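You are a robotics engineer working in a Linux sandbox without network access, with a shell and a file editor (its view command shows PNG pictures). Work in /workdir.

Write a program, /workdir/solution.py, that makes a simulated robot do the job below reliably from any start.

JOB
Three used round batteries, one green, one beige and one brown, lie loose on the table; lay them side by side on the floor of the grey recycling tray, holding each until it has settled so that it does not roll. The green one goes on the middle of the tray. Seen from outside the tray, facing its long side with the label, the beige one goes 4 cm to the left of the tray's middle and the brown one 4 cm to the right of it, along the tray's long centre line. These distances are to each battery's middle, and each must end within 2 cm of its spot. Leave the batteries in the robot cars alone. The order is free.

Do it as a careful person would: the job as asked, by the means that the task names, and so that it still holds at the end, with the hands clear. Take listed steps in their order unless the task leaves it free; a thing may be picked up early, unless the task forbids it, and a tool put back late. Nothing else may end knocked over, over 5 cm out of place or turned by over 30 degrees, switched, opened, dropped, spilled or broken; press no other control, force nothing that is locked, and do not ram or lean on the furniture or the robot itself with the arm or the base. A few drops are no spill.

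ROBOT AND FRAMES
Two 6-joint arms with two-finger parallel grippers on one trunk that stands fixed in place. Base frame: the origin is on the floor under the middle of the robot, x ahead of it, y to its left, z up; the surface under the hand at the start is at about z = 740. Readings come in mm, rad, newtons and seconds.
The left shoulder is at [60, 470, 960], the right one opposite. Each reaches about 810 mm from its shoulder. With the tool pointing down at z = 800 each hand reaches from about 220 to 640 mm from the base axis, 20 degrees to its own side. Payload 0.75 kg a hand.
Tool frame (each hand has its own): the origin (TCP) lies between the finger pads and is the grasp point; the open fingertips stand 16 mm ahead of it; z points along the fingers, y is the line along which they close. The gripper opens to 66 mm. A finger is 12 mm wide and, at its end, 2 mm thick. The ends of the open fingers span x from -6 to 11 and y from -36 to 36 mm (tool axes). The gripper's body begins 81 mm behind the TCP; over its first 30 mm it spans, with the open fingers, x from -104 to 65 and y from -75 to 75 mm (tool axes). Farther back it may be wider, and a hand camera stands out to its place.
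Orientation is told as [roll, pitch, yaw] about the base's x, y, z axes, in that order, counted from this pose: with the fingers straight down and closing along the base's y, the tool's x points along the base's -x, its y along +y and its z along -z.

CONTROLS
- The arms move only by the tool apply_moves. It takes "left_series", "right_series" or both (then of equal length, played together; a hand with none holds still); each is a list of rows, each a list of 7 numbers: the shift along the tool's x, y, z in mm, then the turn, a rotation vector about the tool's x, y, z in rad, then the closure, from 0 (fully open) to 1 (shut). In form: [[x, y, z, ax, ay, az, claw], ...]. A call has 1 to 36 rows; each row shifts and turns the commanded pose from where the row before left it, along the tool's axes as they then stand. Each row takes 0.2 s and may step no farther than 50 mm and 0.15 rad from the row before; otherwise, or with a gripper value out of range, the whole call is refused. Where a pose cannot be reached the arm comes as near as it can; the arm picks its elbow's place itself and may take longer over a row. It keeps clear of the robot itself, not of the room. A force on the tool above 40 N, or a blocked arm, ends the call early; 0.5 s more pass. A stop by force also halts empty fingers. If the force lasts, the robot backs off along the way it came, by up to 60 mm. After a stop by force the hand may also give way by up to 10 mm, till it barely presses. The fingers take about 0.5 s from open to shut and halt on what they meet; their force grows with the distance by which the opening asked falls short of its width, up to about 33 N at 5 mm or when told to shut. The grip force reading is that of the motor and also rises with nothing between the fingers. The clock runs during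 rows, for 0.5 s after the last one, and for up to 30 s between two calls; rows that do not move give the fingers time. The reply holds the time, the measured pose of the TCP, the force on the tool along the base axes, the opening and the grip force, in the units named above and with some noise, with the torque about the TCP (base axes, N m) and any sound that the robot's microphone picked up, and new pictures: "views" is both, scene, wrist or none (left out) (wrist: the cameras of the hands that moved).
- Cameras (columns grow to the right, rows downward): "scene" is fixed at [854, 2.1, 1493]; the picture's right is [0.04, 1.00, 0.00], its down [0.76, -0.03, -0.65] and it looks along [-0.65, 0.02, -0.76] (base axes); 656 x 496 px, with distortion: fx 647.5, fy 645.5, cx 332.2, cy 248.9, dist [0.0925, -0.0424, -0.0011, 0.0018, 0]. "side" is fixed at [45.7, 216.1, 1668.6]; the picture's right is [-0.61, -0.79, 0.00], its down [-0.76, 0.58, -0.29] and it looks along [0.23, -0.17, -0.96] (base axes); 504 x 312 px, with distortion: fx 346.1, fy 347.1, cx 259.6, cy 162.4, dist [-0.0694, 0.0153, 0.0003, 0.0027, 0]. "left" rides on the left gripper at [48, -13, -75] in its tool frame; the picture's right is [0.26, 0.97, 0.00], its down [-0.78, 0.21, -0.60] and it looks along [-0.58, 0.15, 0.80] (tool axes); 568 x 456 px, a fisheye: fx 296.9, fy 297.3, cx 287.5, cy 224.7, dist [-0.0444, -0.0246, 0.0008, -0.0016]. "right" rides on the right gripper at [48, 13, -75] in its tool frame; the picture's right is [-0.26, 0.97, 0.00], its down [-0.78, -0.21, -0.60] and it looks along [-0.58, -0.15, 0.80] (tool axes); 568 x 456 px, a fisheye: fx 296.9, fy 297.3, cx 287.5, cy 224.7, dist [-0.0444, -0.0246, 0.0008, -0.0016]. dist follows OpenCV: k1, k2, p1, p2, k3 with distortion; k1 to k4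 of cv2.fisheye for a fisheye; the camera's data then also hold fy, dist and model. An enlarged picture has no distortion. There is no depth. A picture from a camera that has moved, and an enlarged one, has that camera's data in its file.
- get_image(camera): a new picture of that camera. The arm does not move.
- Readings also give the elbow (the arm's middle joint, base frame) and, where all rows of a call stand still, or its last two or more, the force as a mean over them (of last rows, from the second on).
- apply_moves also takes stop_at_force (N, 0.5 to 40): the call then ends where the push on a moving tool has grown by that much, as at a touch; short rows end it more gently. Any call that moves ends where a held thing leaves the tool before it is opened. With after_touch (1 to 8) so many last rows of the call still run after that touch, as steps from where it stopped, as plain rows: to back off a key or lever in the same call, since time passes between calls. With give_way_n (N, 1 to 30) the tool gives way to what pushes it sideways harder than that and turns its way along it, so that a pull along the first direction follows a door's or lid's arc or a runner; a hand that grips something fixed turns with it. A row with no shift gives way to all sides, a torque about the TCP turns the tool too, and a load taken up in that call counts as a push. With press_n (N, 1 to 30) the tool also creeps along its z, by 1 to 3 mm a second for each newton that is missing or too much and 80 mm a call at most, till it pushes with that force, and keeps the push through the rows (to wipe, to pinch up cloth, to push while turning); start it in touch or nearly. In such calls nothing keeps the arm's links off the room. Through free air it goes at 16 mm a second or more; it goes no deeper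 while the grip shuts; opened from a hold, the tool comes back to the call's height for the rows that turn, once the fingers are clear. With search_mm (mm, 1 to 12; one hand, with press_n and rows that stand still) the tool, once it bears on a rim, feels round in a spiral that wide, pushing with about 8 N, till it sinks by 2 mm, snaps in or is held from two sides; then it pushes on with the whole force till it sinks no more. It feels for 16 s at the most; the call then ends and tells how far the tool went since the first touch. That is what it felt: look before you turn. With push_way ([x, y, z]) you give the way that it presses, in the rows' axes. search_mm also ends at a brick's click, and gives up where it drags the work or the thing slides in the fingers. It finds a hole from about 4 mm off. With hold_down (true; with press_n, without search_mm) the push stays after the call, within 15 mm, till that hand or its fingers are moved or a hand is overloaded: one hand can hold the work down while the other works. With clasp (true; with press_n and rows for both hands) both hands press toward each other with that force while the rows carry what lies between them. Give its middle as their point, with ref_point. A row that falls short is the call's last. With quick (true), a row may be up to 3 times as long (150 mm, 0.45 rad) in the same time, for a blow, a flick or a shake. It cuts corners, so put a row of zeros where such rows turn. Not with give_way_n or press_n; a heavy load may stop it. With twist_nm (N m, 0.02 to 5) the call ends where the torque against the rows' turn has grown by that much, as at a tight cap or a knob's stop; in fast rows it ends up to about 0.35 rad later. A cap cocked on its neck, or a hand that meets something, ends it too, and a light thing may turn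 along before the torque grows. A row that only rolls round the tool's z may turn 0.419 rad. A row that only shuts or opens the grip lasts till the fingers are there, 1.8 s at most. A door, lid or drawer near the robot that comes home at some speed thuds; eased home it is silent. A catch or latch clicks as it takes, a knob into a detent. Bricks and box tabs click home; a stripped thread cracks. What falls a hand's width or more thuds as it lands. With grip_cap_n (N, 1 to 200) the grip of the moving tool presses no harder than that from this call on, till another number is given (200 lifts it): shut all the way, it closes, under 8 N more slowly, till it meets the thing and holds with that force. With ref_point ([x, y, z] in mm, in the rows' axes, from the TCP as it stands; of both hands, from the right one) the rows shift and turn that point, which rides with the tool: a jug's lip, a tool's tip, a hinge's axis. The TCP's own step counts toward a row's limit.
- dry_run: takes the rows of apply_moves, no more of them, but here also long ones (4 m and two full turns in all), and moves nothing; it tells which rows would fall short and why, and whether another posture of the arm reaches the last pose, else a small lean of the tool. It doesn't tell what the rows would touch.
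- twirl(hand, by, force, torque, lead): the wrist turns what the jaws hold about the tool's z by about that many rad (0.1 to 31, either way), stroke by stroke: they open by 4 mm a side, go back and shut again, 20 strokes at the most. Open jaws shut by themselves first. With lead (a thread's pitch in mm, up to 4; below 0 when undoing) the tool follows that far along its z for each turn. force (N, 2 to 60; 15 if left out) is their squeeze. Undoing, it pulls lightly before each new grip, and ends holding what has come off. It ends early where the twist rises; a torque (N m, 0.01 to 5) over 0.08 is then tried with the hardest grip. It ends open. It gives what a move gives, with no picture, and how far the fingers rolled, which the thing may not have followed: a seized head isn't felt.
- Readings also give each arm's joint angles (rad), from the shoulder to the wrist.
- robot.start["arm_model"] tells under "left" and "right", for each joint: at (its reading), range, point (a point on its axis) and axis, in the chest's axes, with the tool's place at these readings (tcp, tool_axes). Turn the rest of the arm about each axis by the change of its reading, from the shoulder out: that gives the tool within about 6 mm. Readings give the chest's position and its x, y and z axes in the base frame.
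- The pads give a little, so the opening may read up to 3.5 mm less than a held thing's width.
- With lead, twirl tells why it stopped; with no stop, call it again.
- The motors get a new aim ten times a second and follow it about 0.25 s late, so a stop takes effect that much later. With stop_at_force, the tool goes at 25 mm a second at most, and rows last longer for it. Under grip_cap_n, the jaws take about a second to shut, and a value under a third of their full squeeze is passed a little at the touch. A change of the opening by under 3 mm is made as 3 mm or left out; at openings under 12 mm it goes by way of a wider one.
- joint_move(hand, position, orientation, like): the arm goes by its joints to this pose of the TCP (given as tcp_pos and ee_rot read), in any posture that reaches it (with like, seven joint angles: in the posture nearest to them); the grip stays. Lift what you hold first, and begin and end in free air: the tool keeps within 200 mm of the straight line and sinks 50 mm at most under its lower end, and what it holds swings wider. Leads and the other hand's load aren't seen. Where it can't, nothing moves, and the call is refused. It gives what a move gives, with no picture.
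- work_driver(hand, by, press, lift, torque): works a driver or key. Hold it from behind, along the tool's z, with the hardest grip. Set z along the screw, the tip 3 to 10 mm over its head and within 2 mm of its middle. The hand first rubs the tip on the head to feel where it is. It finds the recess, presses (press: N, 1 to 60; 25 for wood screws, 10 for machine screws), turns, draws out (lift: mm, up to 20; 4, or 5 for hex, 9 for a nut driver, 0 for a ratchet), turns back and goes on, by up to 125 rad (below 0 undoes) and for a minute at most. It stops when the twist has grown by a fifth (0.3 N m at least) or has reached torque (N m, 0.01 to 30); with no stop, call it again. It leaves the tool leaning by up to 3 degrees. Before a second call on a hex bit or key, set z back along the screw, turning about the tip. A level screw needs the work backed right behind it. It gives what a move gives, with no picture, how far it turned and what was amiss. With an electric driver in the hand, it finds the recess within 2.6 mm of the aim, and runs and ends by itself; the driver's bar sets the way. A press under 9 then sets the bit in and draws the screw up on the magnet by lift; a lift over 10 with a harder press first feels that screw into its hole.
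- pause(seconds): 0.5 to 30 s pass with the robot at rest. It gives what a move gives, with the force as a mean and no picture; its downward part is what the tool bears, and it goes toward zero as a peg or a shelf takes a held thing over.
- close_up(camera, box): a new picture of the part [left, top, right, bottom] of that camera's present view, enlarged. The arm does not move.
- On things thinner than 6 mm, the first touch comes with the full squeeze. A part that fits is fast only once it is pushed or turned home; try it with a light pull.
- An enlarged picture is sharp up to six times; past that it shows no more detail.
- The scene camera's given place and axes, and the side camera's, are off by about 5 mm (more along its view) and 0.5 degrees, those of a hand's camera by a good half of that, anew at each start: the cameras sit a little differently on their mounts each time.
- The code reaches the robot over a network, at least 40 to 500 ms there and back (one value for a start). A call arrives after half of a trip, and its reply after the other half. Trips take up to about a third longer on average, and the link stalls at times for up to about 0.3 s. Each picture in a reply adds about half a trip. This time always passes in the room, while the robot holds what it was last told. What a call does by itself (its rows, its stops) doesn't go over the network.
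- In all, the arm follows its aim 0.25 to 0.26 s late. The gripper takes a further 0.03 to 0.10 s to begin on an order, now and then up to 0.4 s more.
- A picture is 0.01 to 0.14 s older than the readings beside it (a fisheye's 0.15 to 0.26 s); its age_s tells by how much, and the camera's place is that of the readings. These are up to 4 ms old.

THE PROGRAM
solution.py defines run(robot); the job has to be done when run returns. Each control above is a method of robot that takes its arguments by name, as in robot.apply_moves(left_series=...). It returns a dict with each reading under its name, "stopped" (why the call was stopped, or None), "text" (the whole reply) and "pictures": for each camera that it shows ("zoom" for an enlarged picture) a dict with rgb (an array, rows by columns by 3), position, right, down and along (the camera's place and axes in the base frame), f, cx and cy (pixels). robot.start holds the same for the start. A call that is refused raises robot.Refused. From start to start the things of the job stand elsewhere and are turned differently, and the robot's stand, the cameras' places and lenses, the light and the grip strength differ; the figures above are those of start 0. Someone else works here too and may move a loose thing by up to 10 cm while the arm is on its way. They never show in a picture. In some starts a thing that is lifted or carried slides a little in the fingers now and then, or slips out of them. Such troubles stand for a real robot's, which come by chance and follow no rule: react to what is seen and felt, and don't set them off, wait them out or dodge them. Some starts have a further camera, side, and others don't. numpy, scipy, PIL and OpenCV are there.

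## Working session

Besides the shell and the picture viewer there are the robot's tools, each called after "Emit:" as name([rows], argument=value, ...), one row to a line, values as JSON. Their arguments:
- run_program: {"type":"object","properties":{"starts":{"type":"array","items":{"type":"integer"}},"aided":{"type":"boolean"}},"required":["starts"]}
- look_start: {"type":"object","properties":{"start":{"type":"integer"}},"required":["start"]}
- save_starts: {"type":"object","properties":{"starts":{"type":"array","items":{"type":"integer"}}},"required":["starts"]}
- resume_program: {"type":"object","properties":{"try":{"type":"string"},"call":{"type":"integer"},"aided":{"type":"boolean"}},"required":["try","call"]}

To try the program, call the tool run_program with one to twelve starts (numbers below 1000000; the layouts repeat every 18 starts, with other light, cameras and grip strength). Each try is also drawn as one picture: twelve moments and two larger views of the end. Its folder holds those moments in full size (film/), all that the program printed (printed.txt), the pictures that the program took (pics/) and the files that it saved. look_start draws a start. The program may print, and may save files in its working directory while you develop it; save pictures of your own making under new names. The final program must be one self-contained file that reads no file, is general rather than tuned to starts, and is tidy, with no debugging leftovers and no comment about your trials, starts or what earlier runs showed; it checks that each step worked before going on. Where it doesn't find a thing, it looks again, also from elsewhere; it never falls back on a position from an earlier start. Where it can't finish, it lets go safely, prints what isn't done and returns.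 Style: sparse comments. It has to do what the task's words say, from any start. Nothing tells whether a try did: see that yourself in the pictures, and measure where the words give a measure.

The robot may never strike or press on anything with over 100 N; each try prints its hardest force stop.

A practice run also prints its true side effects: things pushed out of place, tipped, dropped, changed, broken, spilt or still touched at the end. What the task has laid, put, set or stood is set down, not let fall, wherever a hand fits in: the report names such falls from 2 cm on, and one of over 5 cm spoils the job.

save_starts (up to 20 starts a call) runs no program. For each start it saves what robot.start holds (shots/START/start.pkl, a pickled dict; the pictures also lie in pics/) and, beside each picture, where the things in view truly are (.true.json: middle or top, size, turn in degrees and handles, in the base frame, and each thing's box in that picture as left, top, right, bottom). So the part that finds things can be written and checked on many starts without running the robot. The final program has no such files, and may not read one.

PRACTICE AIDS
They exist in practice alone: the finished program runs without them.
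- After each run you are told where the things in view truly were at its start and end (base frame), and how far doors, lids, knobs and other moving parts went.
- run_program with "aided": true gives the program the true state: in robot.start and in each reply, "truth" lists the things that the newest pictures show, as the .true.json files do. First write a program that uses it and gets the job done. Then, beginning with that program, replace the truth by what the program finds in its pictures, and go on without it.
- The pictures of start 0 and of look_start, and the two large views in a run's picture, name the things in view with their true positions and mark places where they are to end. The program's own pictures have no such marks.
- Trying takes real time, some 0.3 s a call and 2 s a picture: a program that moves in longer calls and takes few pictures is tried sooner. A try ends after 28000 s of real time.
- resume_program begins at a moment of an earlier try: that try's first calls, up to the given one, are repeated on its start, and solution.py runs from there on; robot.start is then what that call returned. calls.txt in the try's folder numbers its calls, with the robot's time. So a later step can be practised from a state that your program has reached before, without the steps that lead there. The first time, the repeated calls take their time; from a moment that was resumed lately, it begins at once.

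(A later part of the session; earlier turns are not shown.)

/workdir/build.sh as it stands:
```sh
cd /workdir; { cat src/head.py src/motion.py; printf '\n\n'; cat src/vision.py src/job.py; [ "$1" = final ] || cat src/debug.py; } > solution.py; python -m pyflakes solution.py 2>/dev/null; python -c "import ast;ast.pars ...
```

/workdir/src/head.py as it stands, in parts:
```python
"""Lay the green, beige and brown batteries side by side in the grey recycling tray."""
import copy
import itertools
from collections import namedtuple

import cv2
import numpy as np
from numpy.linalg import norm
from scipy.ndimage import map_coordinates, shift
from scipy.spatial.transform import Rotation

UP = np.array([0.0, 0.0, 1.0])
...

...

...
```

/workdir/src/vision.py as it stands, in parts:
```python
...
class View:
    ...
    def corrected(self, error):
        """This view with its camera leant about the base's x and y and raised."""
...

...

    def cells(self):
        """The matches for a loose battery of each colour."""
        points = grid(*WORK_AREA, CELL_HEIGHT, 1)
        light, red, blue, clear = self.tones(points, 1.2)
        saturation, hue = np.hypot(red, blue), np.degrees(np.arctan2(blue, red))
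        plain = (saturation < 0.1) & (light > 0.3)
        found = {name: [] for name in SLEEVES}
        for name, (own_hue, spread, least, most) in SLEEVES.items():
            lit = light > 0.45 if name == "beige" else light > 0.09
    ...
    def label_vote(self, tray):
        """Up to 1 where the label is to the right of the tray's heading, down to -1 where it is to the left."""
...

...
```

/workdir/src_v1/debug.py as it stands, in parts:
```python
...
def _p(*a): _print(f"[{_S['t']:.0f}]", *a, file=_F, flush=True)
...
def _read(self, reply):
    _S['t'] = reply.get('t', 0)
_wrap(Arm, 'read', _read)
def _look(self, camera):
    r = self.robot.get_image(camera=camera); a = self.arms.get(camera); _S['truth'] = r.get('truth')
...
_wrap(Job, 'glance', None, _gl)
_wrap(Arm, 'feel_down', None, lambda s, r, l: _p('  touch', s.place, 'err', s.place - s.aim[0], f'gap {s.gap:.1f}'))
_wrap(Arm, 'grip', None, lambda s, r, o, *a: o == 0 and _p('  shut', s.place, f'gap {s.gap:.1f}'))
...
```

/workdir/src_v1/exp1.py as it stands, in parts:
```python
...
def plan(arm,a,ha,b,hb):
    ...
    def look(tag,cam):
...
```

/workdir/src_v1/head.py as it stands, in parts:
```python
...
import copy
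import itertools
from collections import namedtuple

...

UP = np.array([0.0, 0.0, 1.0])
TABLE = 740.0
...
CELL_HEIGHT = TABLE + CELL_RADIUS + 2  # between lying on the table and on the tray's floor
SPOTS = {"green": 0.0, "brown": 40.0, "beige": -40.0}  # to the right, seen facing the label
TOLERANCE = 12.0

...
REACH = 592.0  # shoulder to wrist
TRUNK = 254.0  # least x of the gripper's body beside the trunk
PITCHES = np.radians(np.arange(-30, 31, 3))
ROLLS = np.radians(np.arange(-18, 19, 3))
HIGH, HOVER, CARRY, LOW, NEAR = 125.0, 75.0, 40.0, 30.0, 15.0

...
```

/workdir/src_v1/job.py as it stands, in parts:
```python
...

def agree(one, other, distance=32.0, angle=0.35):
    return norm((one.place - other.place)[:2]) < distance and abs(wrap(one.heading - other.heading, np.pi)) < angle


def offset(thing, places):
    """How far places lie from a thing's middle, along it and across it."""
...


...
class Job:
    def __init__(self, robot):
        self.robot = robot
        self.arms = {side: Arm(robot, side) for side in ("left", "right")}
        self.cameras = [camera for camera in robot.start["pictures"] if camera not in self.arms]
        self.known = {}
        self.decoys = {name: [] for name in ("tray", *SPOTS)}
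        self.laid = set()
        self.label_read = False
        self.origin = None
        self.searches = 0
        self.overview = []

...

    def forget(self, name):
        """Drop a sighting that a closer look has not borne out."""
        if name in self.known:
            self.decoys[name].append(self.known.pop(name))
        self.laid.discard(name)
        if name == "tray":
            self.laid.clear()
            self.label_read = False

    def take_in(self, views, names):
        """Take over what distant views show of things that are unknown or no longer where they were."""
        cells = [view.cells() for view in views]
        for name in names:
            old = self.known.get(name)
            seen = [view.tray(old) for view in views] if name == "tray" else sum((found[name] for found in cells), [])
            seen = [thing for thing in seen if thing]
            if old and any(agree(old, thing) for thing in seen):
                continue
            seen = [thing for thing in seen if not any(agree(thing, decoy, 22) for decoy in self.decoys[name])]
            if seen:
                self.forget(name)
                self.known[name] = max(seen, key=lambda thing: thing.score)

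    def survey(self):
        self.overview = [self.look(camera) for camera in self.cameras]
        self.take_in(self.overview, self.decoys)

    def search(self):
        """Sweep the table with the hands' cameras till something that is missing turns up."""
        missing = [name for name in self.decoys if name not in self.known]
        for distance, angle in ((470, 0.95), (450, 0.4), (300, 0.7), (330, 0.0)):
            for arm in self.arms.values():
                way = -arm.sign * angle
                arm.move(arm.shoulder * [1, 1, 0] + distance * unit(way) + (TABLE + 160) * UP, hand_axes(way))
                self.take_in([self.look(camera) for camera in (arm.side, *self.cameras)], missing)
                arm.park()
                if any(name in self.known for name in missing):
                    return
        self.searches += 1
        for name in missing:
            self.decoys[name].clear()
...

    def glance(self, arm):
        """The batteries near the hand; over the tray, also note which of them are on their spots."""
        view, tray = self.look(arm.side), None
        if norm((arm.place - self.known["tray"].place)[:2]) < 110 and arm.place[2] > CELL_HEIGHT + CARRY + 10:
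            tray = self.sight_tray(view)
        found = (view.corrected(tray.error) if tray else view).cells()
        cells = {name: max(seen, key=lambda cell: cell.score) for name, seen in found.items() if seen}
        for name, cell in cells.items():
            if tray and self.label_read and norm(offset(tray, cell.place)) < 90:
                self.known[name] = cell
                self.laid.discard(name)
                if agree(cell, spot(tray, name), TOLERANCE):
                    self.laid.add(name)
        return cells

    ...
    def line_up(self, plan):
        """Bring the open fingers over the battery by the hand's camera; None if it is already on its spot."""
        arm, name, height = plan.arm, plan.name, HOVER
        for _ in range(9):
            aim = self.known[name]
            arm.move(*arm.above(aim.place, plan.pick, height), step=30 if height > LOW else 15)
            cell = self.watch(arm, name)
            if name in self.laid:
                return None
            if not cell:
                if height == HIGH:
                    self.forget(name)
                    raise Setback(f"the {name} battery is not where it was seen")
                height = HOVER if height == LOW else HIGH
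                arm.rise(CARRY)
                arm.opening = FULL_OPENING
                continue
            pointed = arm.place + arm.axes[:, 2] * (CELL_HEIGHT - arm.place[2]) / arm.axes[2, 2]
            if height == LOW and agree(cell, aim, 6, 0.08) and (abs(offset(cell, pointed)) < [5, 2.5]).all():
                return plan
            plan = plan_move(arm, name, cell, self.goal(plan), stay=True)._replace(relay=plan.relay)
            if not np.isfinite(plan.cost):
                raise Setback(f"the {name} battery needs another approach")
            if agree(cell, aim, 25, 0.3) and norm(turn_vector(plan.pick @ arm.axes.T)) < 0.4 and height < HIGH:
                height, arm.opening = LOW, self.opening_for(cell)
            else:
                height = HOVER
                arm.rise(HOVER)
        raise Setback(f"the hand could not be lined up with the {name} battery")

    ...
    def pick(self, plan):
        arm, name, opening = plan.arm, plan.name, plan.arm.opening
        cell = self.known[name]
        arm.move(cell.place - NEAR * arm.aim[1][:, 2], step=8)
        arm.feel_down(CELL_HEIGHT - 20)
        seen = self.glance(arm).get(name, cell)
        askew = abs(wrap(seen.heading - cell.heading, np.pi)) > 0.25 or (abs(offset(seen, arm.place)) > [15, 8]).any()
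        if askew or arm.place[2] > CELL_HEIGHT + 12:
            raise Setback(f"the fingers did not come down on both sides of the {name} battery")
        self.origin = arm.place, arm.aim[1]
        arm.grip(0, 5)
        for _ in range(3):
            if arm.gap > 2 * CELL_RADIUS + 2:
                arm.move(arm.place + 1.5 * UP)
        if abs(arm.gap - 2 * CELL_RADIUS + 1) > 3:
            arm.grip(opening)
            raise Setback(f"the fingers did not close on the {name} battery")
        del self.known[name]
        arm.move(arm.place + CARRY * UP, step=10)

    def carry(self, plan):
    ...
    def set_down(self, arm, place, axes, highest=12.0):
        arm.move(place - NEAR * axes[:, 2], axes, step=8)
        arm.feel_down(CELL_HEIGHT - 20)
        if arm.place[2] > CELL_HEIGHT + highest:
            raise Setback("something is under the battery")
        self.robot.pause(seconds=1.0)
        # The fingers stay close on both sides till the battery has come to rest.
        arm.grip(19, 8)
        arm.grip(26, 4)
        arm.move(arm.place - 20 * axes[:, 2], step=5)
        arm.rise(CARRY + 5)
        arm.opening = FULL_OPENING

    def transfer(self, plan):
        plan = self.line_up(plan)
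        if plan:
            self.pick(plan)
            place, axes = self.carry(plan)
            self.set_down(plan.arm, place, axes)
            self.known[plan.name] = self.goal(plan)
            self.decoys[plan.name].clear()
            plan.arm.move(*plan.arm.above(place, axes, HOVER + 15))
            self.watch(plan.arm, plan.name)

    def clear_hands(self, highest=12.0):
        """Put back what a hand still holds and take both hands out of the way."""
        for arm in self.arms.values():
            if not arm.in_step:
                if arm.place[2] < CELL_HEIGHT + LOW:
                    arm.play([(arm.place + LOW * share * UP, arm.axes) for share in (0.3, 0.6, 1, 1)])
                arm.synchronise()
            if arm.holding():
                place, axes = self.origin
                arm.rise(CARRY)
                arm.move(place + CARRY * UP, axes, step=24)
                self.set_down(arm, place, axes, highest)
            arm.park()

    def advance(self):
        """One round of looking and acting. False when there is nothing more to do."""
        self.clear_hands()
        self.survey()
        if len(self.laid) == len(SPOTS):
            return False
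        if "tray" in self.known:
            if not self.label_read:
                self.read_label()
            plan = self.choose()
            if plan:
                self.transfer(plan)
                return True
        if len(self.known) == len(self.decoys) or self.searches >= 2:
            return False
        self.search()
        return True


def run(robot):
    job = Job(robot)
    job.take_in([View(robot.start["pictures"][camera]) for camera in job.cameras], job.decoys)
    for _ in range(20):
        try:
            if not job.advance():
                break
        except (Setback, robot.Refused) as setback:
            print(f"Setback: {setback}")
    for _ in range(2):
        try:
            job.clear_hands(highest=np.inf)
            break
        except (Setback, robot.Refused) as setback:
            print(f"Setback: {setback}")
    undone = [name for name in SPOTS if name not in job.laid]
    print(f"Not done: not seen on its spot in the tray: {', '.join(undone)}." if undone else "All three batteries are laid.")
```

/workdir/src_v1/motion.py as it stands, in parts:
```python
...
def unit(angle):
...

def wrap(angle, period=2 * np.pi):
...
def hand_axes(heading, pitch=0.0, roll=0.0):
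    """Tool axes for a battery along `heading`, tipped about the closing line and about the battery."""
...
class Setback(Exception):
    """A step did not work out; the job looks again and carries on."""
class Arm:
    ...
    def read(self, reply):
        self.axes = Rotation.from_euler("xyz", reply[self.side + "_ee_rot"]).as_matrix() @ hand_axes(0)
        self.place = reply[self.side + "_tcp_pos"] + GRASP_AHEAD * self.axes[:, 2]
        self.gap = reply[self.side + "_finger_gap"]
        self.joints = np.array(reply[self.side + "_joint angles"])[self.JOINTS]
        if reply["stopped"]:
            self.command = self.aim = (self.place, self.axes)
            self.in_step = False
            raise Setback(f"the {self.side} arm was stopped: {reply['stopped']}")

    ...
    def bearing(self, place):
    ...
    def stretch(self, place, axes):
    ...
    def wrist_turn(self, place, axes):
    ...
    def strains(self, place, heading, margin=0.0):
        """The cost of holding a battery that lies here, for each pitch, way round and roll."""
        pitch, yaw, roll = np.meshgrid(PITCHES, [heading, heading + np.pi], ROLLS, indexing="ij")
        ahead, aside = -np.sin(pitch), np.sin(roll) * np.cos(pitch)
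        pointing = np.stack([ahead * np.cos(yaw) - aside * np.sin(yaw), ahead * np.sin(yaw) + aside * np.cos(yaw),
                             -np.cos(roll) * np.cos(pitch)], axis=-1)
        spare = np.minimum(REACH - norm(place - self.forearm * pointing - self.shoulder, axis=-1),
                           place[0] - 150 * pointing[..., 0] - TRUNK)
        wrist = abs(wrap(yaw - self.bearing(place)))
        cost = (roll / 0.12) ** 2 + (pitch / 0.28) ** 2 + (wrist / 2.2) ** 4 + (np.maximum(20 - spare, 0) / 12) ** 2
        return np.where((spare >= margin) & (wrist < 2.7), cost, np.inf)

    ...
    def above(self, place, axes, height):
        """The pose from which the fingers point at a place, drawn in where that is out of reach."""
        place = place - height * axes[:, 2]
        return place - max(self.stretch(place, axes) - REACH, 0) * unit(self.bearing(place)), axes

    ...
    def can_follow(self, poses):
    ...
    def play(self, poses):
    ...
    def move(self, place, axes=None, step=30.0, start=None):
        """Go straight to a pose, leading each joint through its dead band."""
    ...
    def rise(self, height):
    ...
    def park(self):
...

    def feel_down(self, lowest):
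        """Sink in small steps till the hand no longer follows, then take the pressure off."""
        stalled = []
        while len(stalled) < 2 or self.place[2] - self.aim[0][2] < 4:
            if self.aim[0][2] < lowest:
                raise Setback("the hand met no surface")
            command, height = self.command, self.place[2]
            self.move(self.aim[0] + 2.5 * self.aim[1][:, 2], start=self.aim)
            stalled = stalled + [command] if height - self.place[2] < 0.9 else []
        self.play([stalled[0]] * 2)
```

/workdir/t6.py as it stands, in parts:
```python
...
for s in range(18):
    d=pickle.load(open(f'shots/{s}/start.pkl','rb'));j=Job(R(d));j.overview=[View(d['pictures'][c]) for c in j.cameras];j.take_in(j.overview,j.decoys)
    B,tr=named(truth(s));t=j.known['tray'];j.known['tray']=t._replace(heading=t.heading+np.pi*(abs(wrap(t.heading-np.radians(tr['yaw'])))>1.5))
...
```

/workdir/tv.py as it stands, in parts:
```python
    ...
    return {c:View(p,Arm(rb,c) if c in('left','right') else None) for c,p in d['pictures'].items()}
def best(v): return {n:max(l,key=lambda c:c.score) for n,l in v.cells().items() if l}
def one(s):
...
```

View /tmp/a.png

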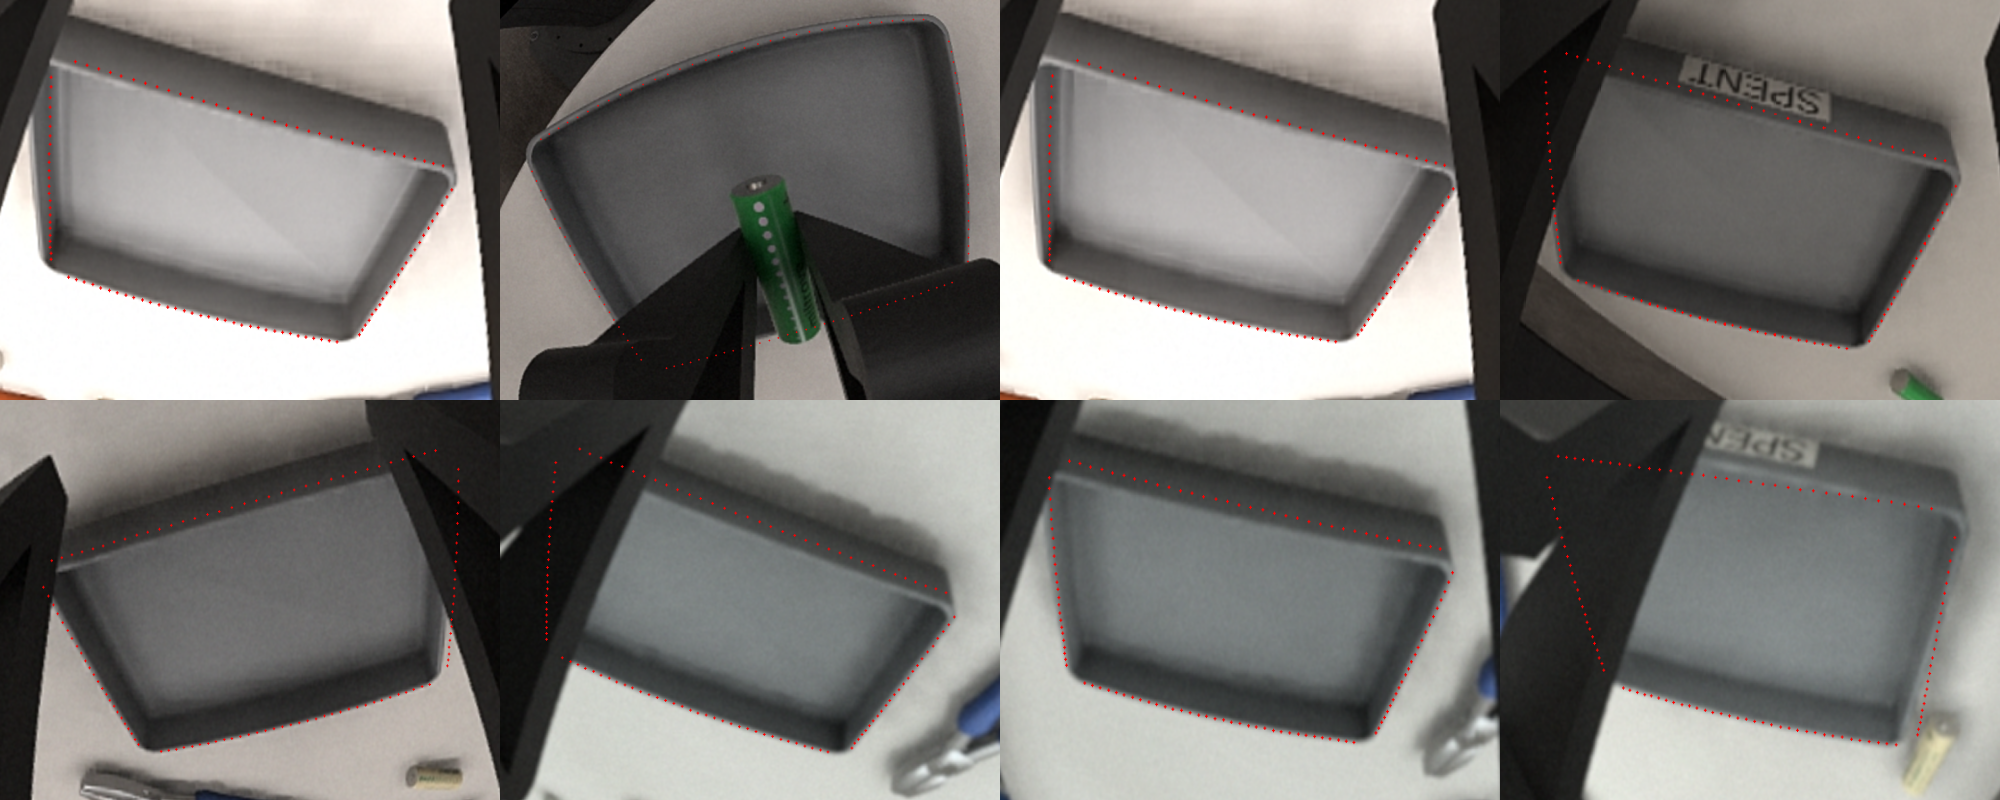

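```bash
cd /workdir && cat > ed.py <<'E'
def sub(path,old,new):
    path='src/'+path+'.py';s=open(path).read();assert s.count(old)==1,(path,old,s.count(old));open(path,'w').write(s.replace(old,new))
def between(path,start,end,new):
    path='src/'+path+'.py';s=open(path).read();assert s.count(start)==1,(path,start,s.count(start))
    i=s.index(start);j=len(s) if end is None else s.index(end,i+len(start));open(path,'w').write(s[:i]+new+s[j:])
E
python - <<'E'
from ed import *
M,J='motion','job'
sub(M,"""        self.gap = reply[self.side + "_finger_gap"]
""","""        self.gap = reply[self.side + "_finger_gap"]
        self.push = reply.get(self.side + "_mean force", reply[self.side + "_force"])[2]
""")
between(M,"        spare = np.minimum(REACH","        return np.where((spare","""        reach = REACH - norm(place - self.forearm * pointing - self.shoulder, axis=-1)
        trunk = place[0] - 150 * pointing[..., 0] - TRUNK
        wrist = abs(wrap(yaw - self.bearing(place)))
        cost = ((roll / 0.11) ** 2 + (pitch / 0.28) ** 2 + (wrist / 2.2) ** 4
                + (np.maximum(47 - reach, 0) / 18) ** 2 + (np.maximum(20 - trunk, 0) / 12) ** 2)
""")
sub(M,"np.where((spare >= margin) &","np.where((np.minimum(reach, trunk) >= margin) &")
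sub(M,'''        """The pose from which the fingers point at a place, drawn in where that is out of reach."""
        place = place - height * axes[:, 2]
''','''        """A pose over a place: first straight up, then back along the fingers, and within reach."""
        place = place + min(height, LOW) * UP - max(height - LOW, 0) * axes[:, 2]
''')
between(M,"    def feel_down(self, lowest):",None,'''    def feel_down(self):
        """Sink in small steps till the hand meets a surface, then take the pressure off."""
        pushes, stalls = [self.push], 0
        while stalls == 0 or (self.push < min(pushes[-4:]) + 3.5 and stalls < 3):
            if self.aim[0][2] < CELL_HEIGHT - 25:
                raise Setback("the hand met no surface")
            height = self.place[2]
            self.move(self.aim[0] - 2 * UP, start=self.aim)
            stalls = stalls + 1 if height - self.place[2] < 1 else 0
            pushes += [self.push] * (stalls == 0)
        height = self.place[2]
        for _ in range(8):
            self.play([(self.command[0] + 2 * UP, self.command[1])] * 3)
            if self.push < min(pushes[-4:]) - 3 or self.place[2] > height + 0.7:
                break
        self.aim = (self.place, self.aim[1])
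''')
sub(J,"def agree(one, other, distance=32.0, angle=0.35):","def agree(one, other, distance=45.0, angle=0.4):")
sub(J,"""        self.decoys = {name: [] for name in ("tray", *SPOTS)}
""","""        self.stale = {name: [] for name in NAMES}
""")
sub('head','TOLERANCE = 12.0','NAMES = ("tray", *SPOTS)\nTOLERANCE = 12.0')
sub('head','ROLLS = np.radians(np.arange(-18, 19, 3))','ROLLS = np.radians(np.arange(-15, 16, 3))')
between(J,"    def forget(self, name):","    def glance(self, arm):",'''    def forget(self, name):
        self.known.pop(name, None)
        self.laid.discard(name)
        if name == "tray":
            self.laid.clear()
            self.label_read = False

    def take_in(self, views, names):
        """Take over new sightings of things that are unknown or no longer where they were."""
        for name in names:
            old = self.known.get(name)
            seen = [view.tray(old) for view in views] if name == "tray" else sum((view.cells[name] for view in views), [])
            seen = [thing for thing in seen if thing]
            if old and any(agree(old, thing) for thing in seen):
                continue
            seen = [thing for thing in seen if not any(agree(thing, stale) for stale in self.stale[name])]
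            if seen:
                self.forget(name)
                self.known[name] = max(seen, key=lambda thing: thing.score)
                self.stale[name].append(self.known[name])

    def survey(self):
        self.overview = [self.look(camera) for camera in self.cameras]
        self.take_in(self.overview, NAMES)

    def search(self):
        """Sweep the table with the hands' cameras till something that is missing turns up."""
        missing = [name for name in NAMES if name not in self.known]
        for distance, angle in ((470, 0.95), (450, 0.4), (300, 0.7), (330, 0.0)):
            for arm in self.arms.values():
                way = -arm.sign * angle
                arm.move(arm.shoulder * [1, 1, 0] + distance * unit(way) + (TABLE + 160) * UP, hand_axes(way))
                self.take_in([self.look(camera) for camera in (arm.side, *self.cameras)], missing)
                arm.park()
                if any(name in self.known for name in missing):
                    return
        self.searches += 1
        for name in missing:
            self.stale[name].clear()

    def sight_tray(self, view):
        """Follow the tray in a close view."""
        tray = view.tray(self.known["tray"])
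        if tray:
            if not agree(tray, self.known["tray"]):
                self.forget("tray")
            self.known["tray"] = tray
        return tray

    def label_poses(self):
        """Poses from which a hand's camera faces a long wall, the best for each wall first."""
        tray, options = self.known["tray"], {1: [], -1: []}
        for arm, side, pitch, skew in itertools.product(self.arms.values(), options, (0.3, 0.15, 0), (0, 0.35, -0.35)):
            out = tray.heading + side * np.pi / 2
            pose = tray.place + (90 - 75 * pitch) * unit(out) + 68 * UP, hand_axes(out + np.pi + skew, -pitch)
            if arm.stretch(*pose) < REACH - 10 and abs(arm.wrist_turn(*pose)) < 2.7:
                options[side].append((abs(skew) - 4 * pitch + arm.stretch(*pose) / 1000, arm, pose))
        ranked = [(cost + 2 * rank, arm, pose) for poses in options.values()
                  for rank, (cost, arm, pose) in enumerate(sorted(poses, key=lambda option: option[0]))]
        ranked.sort(key=lambda option: option[0])
        return itertools.islice(((arm, pose) for _, arm, pose in ranked if arm.can_follow([pose])), 4)

    def read_label(self):
        """Turn the tray's heading so that it points to the right for someone facing the label."""
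        old = self.known["tray"]
        trays = [(view, view.tray(old)) for view in self.overview]
        vote = sum(view.label_vote(tray) for view, tray in trays if tray and agree(tray, old))
        for arm, pose in self.label_poses() if abs(vote) < 0.8 else ():
            arm.move(*pose)
            view = self.look(arm.side)
            arm.park()
            tray = view.tray(old)
            if tray and not agree(tray, old, 70, 0.6):
                self.known["tray"] = tray
                raise Setback("the tray is not where it was seen")
            vote += view.label_vote(tray) if tray else 0
            if abs(vote) >= 0.8:
                break
        if abs(vote) < 0.4:
            self.forget("tray")
            raise Setback("the tray's label could not be made out")
        self.known["tray"] = old._replace(heading=old.heading + np.pi * (vote < 0))
        self.label_read = True

''')
sub(J,"found = (view.corrected(tray.error) if tray else view).cells()","found = (view.corrected(tray.error) if tray else view).cells")
sub('vision',"    def cells(self):","    @functools.cached_property\n    def cells(self):")
sub('head',"import itertools","import functools\nimport itertools")
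sub(J,"""            pointed = arm.place + arm.axes[:, 2] * (CELL_HEIGHT - arm.place[2]) / arm.axes[2, 2]
""","")
sub(J,"offset(cell, pointed)","offset(cell, arm.place)")
sub(J,"""        arm.move(cell.place - NEAR * arm.aim[1][:, 2], step=8)
        arm.feel_down(CELL_HEIGHT - 20)
""","""        arm.move(cell.place + NEAR * UP, step=8)
        arm.feel_down()
""")
sub(J,"""        del self.known[name]
""","""        del self.known[name]
        self.stale[name] = [other for view in self.overview for other in view.cells[name] if not agree(other, cell, angle=np.pi)]
""")
sub(J,"""        arm.move(place - NEAR * axes[:, 2], axes, step=8)
        arm.feel_down(CELL_HEIGHT - 20)
""","""        arm.move(place + NEAR * UP, axes, step=8)
        arm.feel_down()
""")
sub(J,"""            self.decoys[plan.name].clear()
""","")
sub(J,"self.origin = arm.place, arm.aim[1]","self.origin = name, cell, arm.aim[1]")
sub(J,"""                place, axes = self.origin
                arm.rise(CARRY)
                arm.move(place + CARRY * UP, axes, step=24)
                self.set_down(arm, place, axes, highest)
""","""                name, cell, axes = self.origin
                arm.rise(CARRY)
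                arm.move(cell.place + CARRY * UP, axes, step=24)
                self.set_down(arm, cell.place, axes, highest)
                self.known[name] = cell
""")
sub(J,"""        if len(self.known) == len(self.decoys) or self.searches >= 2:
            return False
        self.search()
        return True
""","""            out_of_reach = [name for name in SPOTS if name in self.known and name not in self.laid]
            for name in out_of_reach:
                self.forget(name)
            if out_of_reach:
                return True
        if self.searches >= 2:
            return False
        self.search()
        return True
""")
sub(J,"for camera in job.cameras], job.decoys)","for camera in job.cameras], NAMES)")
sub('debug',"lambda s, r, l: _p('  touch', s.place, 'err', s.place - s.aim[0], f'gap {s.gap:.1f}'))","lambda s, r: _p('  touch', s.place, f'gap {s.gap:.1f}', ' '.join(_S['tr'][-14:])))")
sub('debug',"    _S['t'] = reply.get('t', 0)\n","    _S['t'] = reply.get('t', 0)\n    _S.setdefault('tr', []).append('%.1f/%.0f' % (reply[self.side + '_tcp_pos'][2] % 100, reply.get(self.side + '_mean force', reply[self.side + '_force'])[2]))\n")
E
sed -i 's/v.cells()/v.cells/g' tv.py; sed -i 's/j.decoys/NAMES/' t6.py
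export OMP_NUM_THREADS=1 OPENBLAS_NUM_THREADS=1; sh build.sh; python t6.py
```

```text
0 label [('l', [306.0, 74.0]), ('l', [306.0, 74.0]), ('l', [306.0, 74.0]), ('l', [296.0, 79.0])] | beige l c0.0 p0 r0,0 | green r c3.7 p-3 r0,9 | brown r c8.8 p0 r0,0 ->[330. -84.] 120 | brown l c2.7 p-18 r0,0  0.2
1 label [('l', [337.0, 108.0]), ('r', [355.0, -25.0]), ('l', [337.0, 108.0]), ('r', [355.0, -25.0])] | beige l c0.1 p0 r0,0 | brown r c0.7 p-6 r-3,0 | green r c1.1 p-9 r0,-3  0.0
2 label [('l', [222.0, 55.0]), ('r', [352.0, 19.0]), ('r', [222.0, 55.0]), ('l', [352.0, 19.0])] | beige l c0.0 p0 r0,0 | brown r c0.2 p0 r0,0 | green r c0.4 p0 r0,3  0.0
3 label [('l', [335.0, 43.0]), ('r', [370.0, -87.0]), ('r', [370.0, -87.0]), ('l', [335.0, 43.0])] | green r c0.0 p0 r0,0 | beige l c0.3 p-3 r0,0 | brown r c0.5 p-3 r0,-3  0.0
4 label [('l', [376.0, 179.0]), ('r', [386.0, 45.0]), ('l', [376.0, 179.0]), ('r', [386.0, 45.0])] | beige l c0.0 p0 r0,0 | green r c5.2 p0 r0,0 ->[342. -12.] 120 | green l c0.1 p-3 r0,0 | brown r c5.4 p0 r0,0 ->[342. -12.] 120 | brown l c0.1 p-3 r0,0  0.9
5 label [('l', [369.0, 92.0]), ('r', [347.0, -41.0]), ('l', [369.0, 92.0]), ('r', [347.0, -41.0])] | beige l c0.1 p0 r0,0 | green r c0.7 p-9 r0,0 | brown r c1.5 p-12 r0,-3  0.0
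6 label [('l', [369.0, 191.0]), ('l', [316.0, 66.0]), ('r', [316.0, 66.0]), ('l', [369.0, 191.0])] | beige l c0.1 p0 r0,0 | brown l c2.3 p-12 r3,0 | green l c5.0 p-21 r3,0  0.0
7 label [('l', [374.0, 122.0]), ('r', [358.0, -12.0]), ('l', [374.0, 122.0]), ('r', [358.0, -12.0])] | beige l c0.0 p0 r0,0 | brown r c1.3 p-12 r0,0 | green r c2.2 p-15 r0,-3  0.0
8 label [('l', [336.0, 234.0]), ('l', [347.0, 100.0]), ('l', [336.0, 234.0]), ('l', [347.0, 100.0])] | beige l c2.2 p0 r-9,0 | brown r c4.5 p0 r0,0 ->[294. -24.] 90 | brown l c0.0 p0 r0,0 | green r c5.0 p0 r0,0 ->[282. -24.] 90 | green l c0.0 p0 r0,0  1.5
9 label [('l', [280.0, 122.0]), ('l', [411.0, 155.0]), ('l', [280.0, 122.0]), ('l', [411.0, 155.0])] | beige l c0.1 p0 r0,0 | brown r c4.7 p0 r0,0 ->[294. -24.] 90 | brown l c0.1 p0 r0,0 | green r c4.9 p0 r0,0 ->[330. -12.] 90 | green l c0.1 p-3 r0,0  0.9
10 label [('l', [270.0, 137.0]), ('r', [277.0, 3.0]), ('l', [270.0, 137.0]), ('r', [277.0, 3.0])] | beige l c0.1 p0 r0,0 | green r c0.8 p-9 r0,0 | brown r c6.2 p-9 r6,12  0.3
11 label [('l', [366.0, 49.0]), ('l', [465.0, 141.0]), ('r', [366.0, 49.0]), ('l', [465.0, 141.0])] | beige l c0.6 p0 r0,-3 | green l c4.0 p-18 r3,0 | brown r c7.6 p-12 r-3,0 ->[330.  12.] 90 | brown l c0.3 p0 r0,0  0.4
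12 label [('l', [324.0, 145.0]), ('r', [310.0, 11.0]), ('l', [310.0, 11.0]), ('l', [324.0, 145.0])] | beige l c0.0 p0 r0,0 | green r c2.0 p-15 r0,0 | brown r c3.2 p-18 r0,-3  0.0
13 label [('r', [330.0, 37.0]), ('l', [435.0, 122.0]), ('l', [330.0, 37.0]), ('l', [435.0, 122.0])] | beige l c0.3 p0 r0,0 | green r c4.8 p-21 r0,3 | brown r c7.7 p-27 r-3,3  0.3
14 label [('r', [267.0, -104.0]), ('l', [374.0, -22.0]), ('r', [267.0, -104.0]), ('l', [383.0, -16.0])] | green r c0.0 p0 r0,0 | brown r c0.1 p0 r0,0 | beige l c5.7 p0 r0,0 ->[282.  72.] 60 | beige r c0.9 p-9 r0,0  0.4
15 label [('l', [291.0, 206.0]), ('r', [327.0, 76.0]), ('l', [291.0, 206.0]), ('l', [327.0, 76.0])] | beige l c0.1 p0 r0,0 | green l c1.6 p-12 r3,0 | brown l c2.2 p-12 r3,-3  0.0
16 label [('l', [365.0, 159.0]), ('r', [397.0, 28.0]), ('l', [365.0, 159.0]), ('r', [397.0, 28.0])] | beige l c0.2 p0 r0,0 | brown l c3.3 p-18 r3,0 | green l c4.3 p-21 r3,0  0.0
17 label [('l', [290.0, 57.0]), ('r', [378.0, -45.0]), ('l', [290.0, 57.0]), ('r', [378.0, -45.0])] | green r c0.2 p0 r0,0 | beige l c0.2 p0 r0,0 | brown r c2.0 p-6 r0,-6  0.0
```

Emit:
run_program(starts=[8,14,13,10])

```text
start 8: the program ran to its end; ended at 440 s after 293 calls; force stops 0; side effects: none; picture: runs/013_start8/film.png
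truly, at the start (base frame, mm): rechargeable battery middle [265.0, -183.0, 747.0], turned -90.0 degrees; grey recycling tray floor top [341.0, 168.0, 742.0], turned 5.0 degrees; alkaline battery middle [241.0, 239.0, 747.0], turned -90.0 degrees; alkaline battery middle [345.0, -107.0, 747.0], turned -90.0 degrees; marker pen middle [480.0, 349.0, 749.0], turned -70.0 degrees; grey recycling tray middle [341.0, 168.0, 751.0], turned 5.0 degrees; pliers middle [477.0, 169.0, 748.0], turned -98.0 degrees; empty tape core middle [485.0, -66.0, 749.0], turned -90.0 degrees; cross screwdriver middle [475.0, 519.0, 755.0], turned -78.0 degrees; tester plunger middle [525.0, -134.0, 759.0], slid to -0.0 (shut 0.0, open 8.0); insulating tape middle [540.0, -1.0, 749.0], turned -90.0 degrees; battery tester middle [525.0, -176.0, 753.0], turned -90.0 degrees; computer power plug middle [701.0, 312.0, 744.0], turned -54.0 degrees; jumper wire middle [771.0, 327.0, 810.0]
truly, at the end (base frame, mm): rechargeable battery middle [345.0, 164.0, 751.0], turned -86.0 degrees; grey recycling tray floor top [339.0, 170.0, 742.0], turned 5.0 degrees; alkaline battery middle [300.0, 166.0, 751.0], turned -86.0 degrees; alkaline battery middle [376.0, 171.0, 751.0], turned -85.0 degrees; cross screwdriver middle [475.0, 519.0, 755.0], turned -78.0 degrees; marker pen middle [480.0, 349.0, 749.0], turned -70.0 degrees; blue battery tray middle [505.0, -450.0, 751.0], turned -90.0 degrees; sponge middle [385.0, -640.0, 756.0]; grey recycling tray middle [339.0, 170.0, 751.0], turned 5.0 degrees; pliers middle [477.0, 169.0, 748.0], turned -98.0 degrees; sprung charger contact middle [499.0, -687.0, 760.0], slid to -0.0 (shut 0.0, open 3.0); test wheel middle [655.0, -376.0, 790.0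], turned to -0.0 degrees (shut 0.0, open 360.0); kitchen scale middle [360.0, 740.0, 749.0], turned -90.0 degrees; battery tester middle [525.0, -176.0, 753.0], turned -90.0 degrees; charger lid middle [524.0, -705.0, 772.0], turned to -0.0 degrees (shut 0.0, open 105.0); battery charger middle [520.0, -705.0, 754.0], turned -90.0 degrees
truly, parts that move: tester plunger slides from 0 (shut) to 8 (open) mm: -0 at the start, -0 to -0 on the way, -0 at the end; kitchen scale tare button slides from 0 (shut) to 2 (open) mm: -0 at the start, -0 to -0 on the way, -0 at the end; test wheel turns from 0 (shut) to 360 (open) degrees: -0 at the start, -0 to -0 on the way, -0 at the end; charger lid turns from 0 (shut) to 105 (open) degrees: -0 at the start, -0 to -0 on the way, -0 at the end; drive wheel turns from 0 (shut) to 360 (open) degrees: -0 at the start, -0 to -0 on the way, -0 at the end; sprung charger contact slides from 0 (shut) to 3 (open) mm: -0 at the start, -0 to -0 on the way, -0 at the end
Setback: the fingers did not close on the green battery
All three batteries are laid.

start 14: the program ran to its end; ended at 358 s after 219 calls; force stops 0; side effects: none; picture: runs/013_start14/film.png
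truly, at the start (base frame, mm): rechargeable battery middle [304.0, -241.0, 747.0], turned -90.0 degrees; grey recycling tray floor top [318.0, -59.0, 742.0], turned 128.0 degrees; alkaline battery middle [412.0, 126.0, 747.0], turned -90.0 degrees; alkaline battery middle [376.0, -328.0, 747.0], turned -90.0 degrees; empty tape core middle [485.0, -255.0, 749.0], turned -90.0 degrees; tester plunger middle [525.0, -323.0, 759.0], slid to -0.0 (shut 0.0, open 8.0); battery tester middle [525.0, -365.0, 753.0], turned -90.0 degrees; insulating tape middle [540.0, -190.0, 749.0], turned -90.0 degrees; grey recycling tray middle [318.0, -59.0, 751.0], turned 128.0 degrees; pliers middle [477.0, -20.0, 748.0], turned -98.0 degrees; marker pen middle [480.0, 160.0, 749.0], turned -70.0 degrees; blue battery tray middle [505.0, -500.0, 751.0], turned -90.0 degrees; test wheel middle [655.0, -426.0, 790.0], turned to -0.0 degrees (shut 0.0, open 360.0); motor test rig middle [675.0, -400.0, 770.0], turned -90.0 degrees; drive wheel middle [731.0, -189.0, 773.0], turned to -0.0 degrees (shut 0.0, open 360.0); test lead middle [737.0, -404.0, 771.0]
truly, at the end (base frame, mm): rechargeable battery middle [323.0, -67.0, 751.0], turned -144.0 degrees; grey recycling tray floor top [321.0, -66.0, 742.0], turned 128.0 degrees; alkaline battery middle [347.0, -98.0, 751.0], turned -142.0 degrees; alkaline battery middle [296.0, -38.0, 751.0], turned -143.0 degrees; cross screwdriver middle [475.0, 330.0, 755.0], turned -77.0 degrees; blue battery tray middle [505.0, -500.0, 751.0], turned -90.0 degrees; battery tester middle [525.0, -365.0, 753.0], turned -90.0 degrees; tester plunger middle [525.0, -323.0, 759.0], slid to -0.0 (shut 0.0, open 8.0); empty tape core middle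 [485.0, -255.0, 749.0], turned -90.0 degrees; sponge middle [385.0, -690.0, 756.0]; test wheel middle [655.0, -426.0, 790.0], turned to -0.0 degrees (shut 0.0, open 360.0); marker pen middle [480.0, 160.0, 749.0], turned -70.0 degrees; insulating tape middle [540.0, -190.0, 749.0], turned -90.0 degrees; motor test rig middle [675.0, -400.0, 770.0], turned -90.0 degrees; sprung charger contact middle [499.0, -737.0, 760.0], slid to -0.0 (shut 0.0, open 3.0); practice board middle [660.0, -540.0, 744.0], turned -82.0 degrees
truly, parts that move: tester plunger slides from 0 (shut) to 8 (open) mm: -0 at the start, -0 to -0 on the way, -0 at the end; test wheel turns from 0 (shut) to 360 (open) degrees: -0 at the start, -0 to -0 on the way, -0 at the end; drive wheel turns from 0 (shut) to 360 (open) degrees: -0 at the start, -0 to -0 on the way, -0 at the end; kitchen scale tare button slides from 0 (shut) to 2 (open) mm: -0 at the start, -0 to -0 on the way, -0 at the end; sprung charger contact slides from 0 (shut) to 3 (open) mm: -0 at the start, -0 to -0 on the way, -0 at the end
All three batteries are laid.

start 13: the program ran to its end; ended at 740 s after 513 calls; force stops 0; side effects: none; picture: runs/013_start13/film.png
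truly, at the start (base frame, mm): rechargeable battery middle [435.0, -147.0, 747.0], turned -90.0 degrees; grey recycling tray floor top [385.0, 73.0, 742.0], turned 129.0 degrees; alkaline battery middle [342.0, 268.0, 747.0], turned -90.0 degrees; alkaline battery middle [511.0, -20.0, 747.0], turned -90.0 degrees; marker pen middle [582.0, 310.0, 749.0], turned -70.0 degrees; pliers middle [579.0, 130.0, 748.0], turned -98.0 degrees; grey recycling tray middle [385.0, 73.0, 751.0], turned 129.0 degrees; cross screwdriver middle [577.0, 480.0, 755.0], turned -78.0 degrees; empty tape core middle [587.0, -105.0, 749.0], turned -90.0 degrees; distance sensor middle [793.0, 201.0, 792.0], turned -92.0 degrees; computer power plug middle [751.0, 362.0, 744.0], turned -54.0 degrees; tester plunger middle [627.0, -173.0, 759.0], slid to -0.0 (shut 0.0, open 8.0); insulating tape middle [642.0, -40.0, 749.0], turned -90.0 degrees; jumper wire middle [829.0, 173.0, 827.0]; wireless module middle [822.0, 196.0, 792.0], turned -92.0 degrees; battery tester middle [627.0, -215.0, 753.0], turned -90.0 degrees
truly, at the end (base frame, mm): rechargeable battery middle [369.0, 73.0, 751.0], turned -142.0 degrees; grey recycling tray floor top [378.0, 81.0, 742.0], turned 129.0 degrees; alkaline battery middle [407.0, 50.0, 751.0], turned 39.0 degrees; alkaline battery middle [511.0, -20.0, 747.0], turned -90.0 degrees; sponge middle [435.0, -590.0, 756.0]; blue battery tray middle [555.0, -400.0, 751.0], turned -90.0 degrees; cross screwdriver middle [577.0, 480.0, 755.0], turned -78.0 degrees; marker pen middle [582.0, 310.0, 749.0], turned -70.0 degrees; sprung charger contact middle [549.0, -637.0, 760.0], slid to -0.0 (shut 0.0, open 3.0); charger lid middle [574.0, -655.0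, 772.0], turned to -0.0 degrees (shut 0.0, open 105.0); battery charger middle [570.0, -655.0, 754.0], turned -90.0 degrees; grey recycling tray middle [378.0, 81.0, 751.0], turned 129.0 degrees; iron cord middle [683.0, -525.0, 748.0]; battery tester middle [627.0, -215.0, 753.0], turned -90.0 degrees; kitchen scale middle [410.0, 790.0, 749.0], turned -90.0 degrees; test wheel middle [705.0, -326.0, 790.0], turned to -0.0 degrees (shut 0.0, open 360.0)
truly, parts that move: tester plunger slides from 0 (shut) to 8 (open) mm: -0 at the start, -0 to -0 on the way, -0 at the end; kitchen scale tare button slides from 0 (shut) to 2 (open) mm: -0 at the start, -0 to -0 on the way, -0 at the end; test wheel turns from 0 (shut) to 360 (open) degrees: -0 at the start, -0 to -0 on the way, -0 at the end; charger lid turns from 0 (shut) to 105 (open) degrees: -0 at the start, -0 to -0 on the way, -0 at the end; drive wheel turns from 0 (shut) to 360 (open) degrees: -0 at the start, -0 to -0 on the way, -0 at the end; sprung charger contact slides from 0 (shut) to 3 (open) mm: -0 at the start, -0 to -0 on the way, -0 at the end
Setback: the fingers did not come down on both sides of the brown battery
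Setback: the fingers did not come down on both sides of the brown battery
Setback: the fingers did not come down on both sides of the brown battery
Setback: the fingers did not come down on both sides of the brown battery
Setback: the fingers did not come down on both sides of the brown battery
Setback: the fingers did not come down on both sides of the brown battery
Setback: the fingers did not come down on both sides of the brown battery
Setback: the fingers did not come down on both sides of the brown battery
Setback: the fingers did not come down on both sides of the brown battery
Setback: the fingers did not come down on both sides of the brown battery
Setback: the fingers did not come down on both sides of the brown battery
Setback: the fingers did not come down on both sides of the brown battery
Setback: the fingers did not come down on both sides of the brown battery
Setback: the fingers did not come down on both sides of the brown battery
Setback: the fingers did not come down on both sides of the brown battery
Setback: the fingers did not come down on both sides of the brown battery
Setback: the fingers did not come down on both sides of the brown battery
Not done: not seen on its spot in the tray: brown.

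start 10: the program ran to its end; ended at 295 s after 214 calls; force stops 0; side effects: none; picture: runs/013_start10/film.png
truly, at the start (base frame, mm): rechargeable battery middle [298.0, -141.0, 747.0], turned -90.0 degrees; grey recycling tray floor top [272.0, 65.0, 742.0], turned -177.0 degrees; alkaline battery middle [319.0, 337.0, 747.0], turned -90.0 degrees; alkaline battery middle [251.0, -70.0, 747.0], turned -90.0 degrees; grey recycling tray middle [272.0, 65.0, 751.0], turned -177.0 degrees; empty tape core middle [421.0, -105.0, 749.0], turned -90.0 degrees; insulating tape middle [476.0, -40.0, 749.0], turned -90.0 degrees; tester plunger middle [461.0, -173.0, 759.0], slid to -0.0 (shut 0.0, open 8.0); marker pen middle [416.0, 310.0, 749.0], turned -70.0 degrees; pliers middle [413.0, 130.0, 748.0], turned -98.0 degrees; battery tester middle [461.0, -215.0, 753.0], turned -90.0 degrees; cross screwdriver middle [411.0, 480.0, 755.0], turned -78.0 degrees
truly, at the end (base frame, mm): rechargeable battery middle [263.0, 65.0, 751.0], turned -86.0 degrees; grey recycling tray floor top [267.0, 65.0, 742.0], turned -176.0 degrees; alkaline battery middle [304.0, 72.0, 751.0], turned -89.0 degrees; alkaline battery middle [251.0, -70.0, 747.0], turned -90.0 degrees; cross screwdriver middle [411.0, 480.0, 755.0], turned -78.0 degrees; marker pen middle [416.0, 310.0, 749.0], turned -70.0 degrees; sponge middle [385.0, -590.0, 756.0]; blue battery tray middle [505.0, -400.0, 751.0], turned -90.0 degrees; battery tester middle [461.0, -215.0, 753.0], turned -90.0 degrees; sprung charger contact middle [499.0, -637.0, 760.0], slid to -0.0 (shut 0.0, open 3.0); charger lid middle [524.0, -655.0, 772.0], turned to -0.0 degrees (shut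 0.0, open 105.0); tester plunger middle [461.0, -173.0, 759.0], slid to -0.0 (shut 0.0, open 8.0); battery charger middle [520.0, -655.0, 754.0], turned -90.0 degrees; pliers middle [413.0, 130.0, 748.0], turned -98.0 degrees; kitchen scale tare button middle [274.0, 735.0, 759.0], slid to -0.0 (shut 0.0, open 2.0); iron cord middle [633.0, -525.0, 748.0]
truly, parts that move: tester plunger slides from 0 (shut) to 8 (open) mm: -0 at the start, -0 to -0 on the way, -0 at the end; kitchen scale tare button slides from 0 (shut) to 2 (open) mm: -0 at the start, -0 to -0 on the way, -0 at the end; test wheel turns from 0 (shut) to 360 (open) degrees: -0 at the start, -0 to -0 on the way, -0 at the end; charger lid turns from 0 (shut) to 105 (open) degrees: -0 at the start, -0 to -0 on the way, -0 at the end; drive wheel turns from 0 (shut) to 360 (open) degrees: -0 at the start, -0 to -0 on the way, -0 at the end; upload button slides from 0 (shut) to 1 (open) mm: -0 at the start, -0 to -0 on the way, -0 at the end; sprung charger contact slides from 0 (shut) to 3 (open) mm: -0 at the start, -0 to -0 on the way, -0 at the end
Not done: not seen on its spot in the tray: brown.
```

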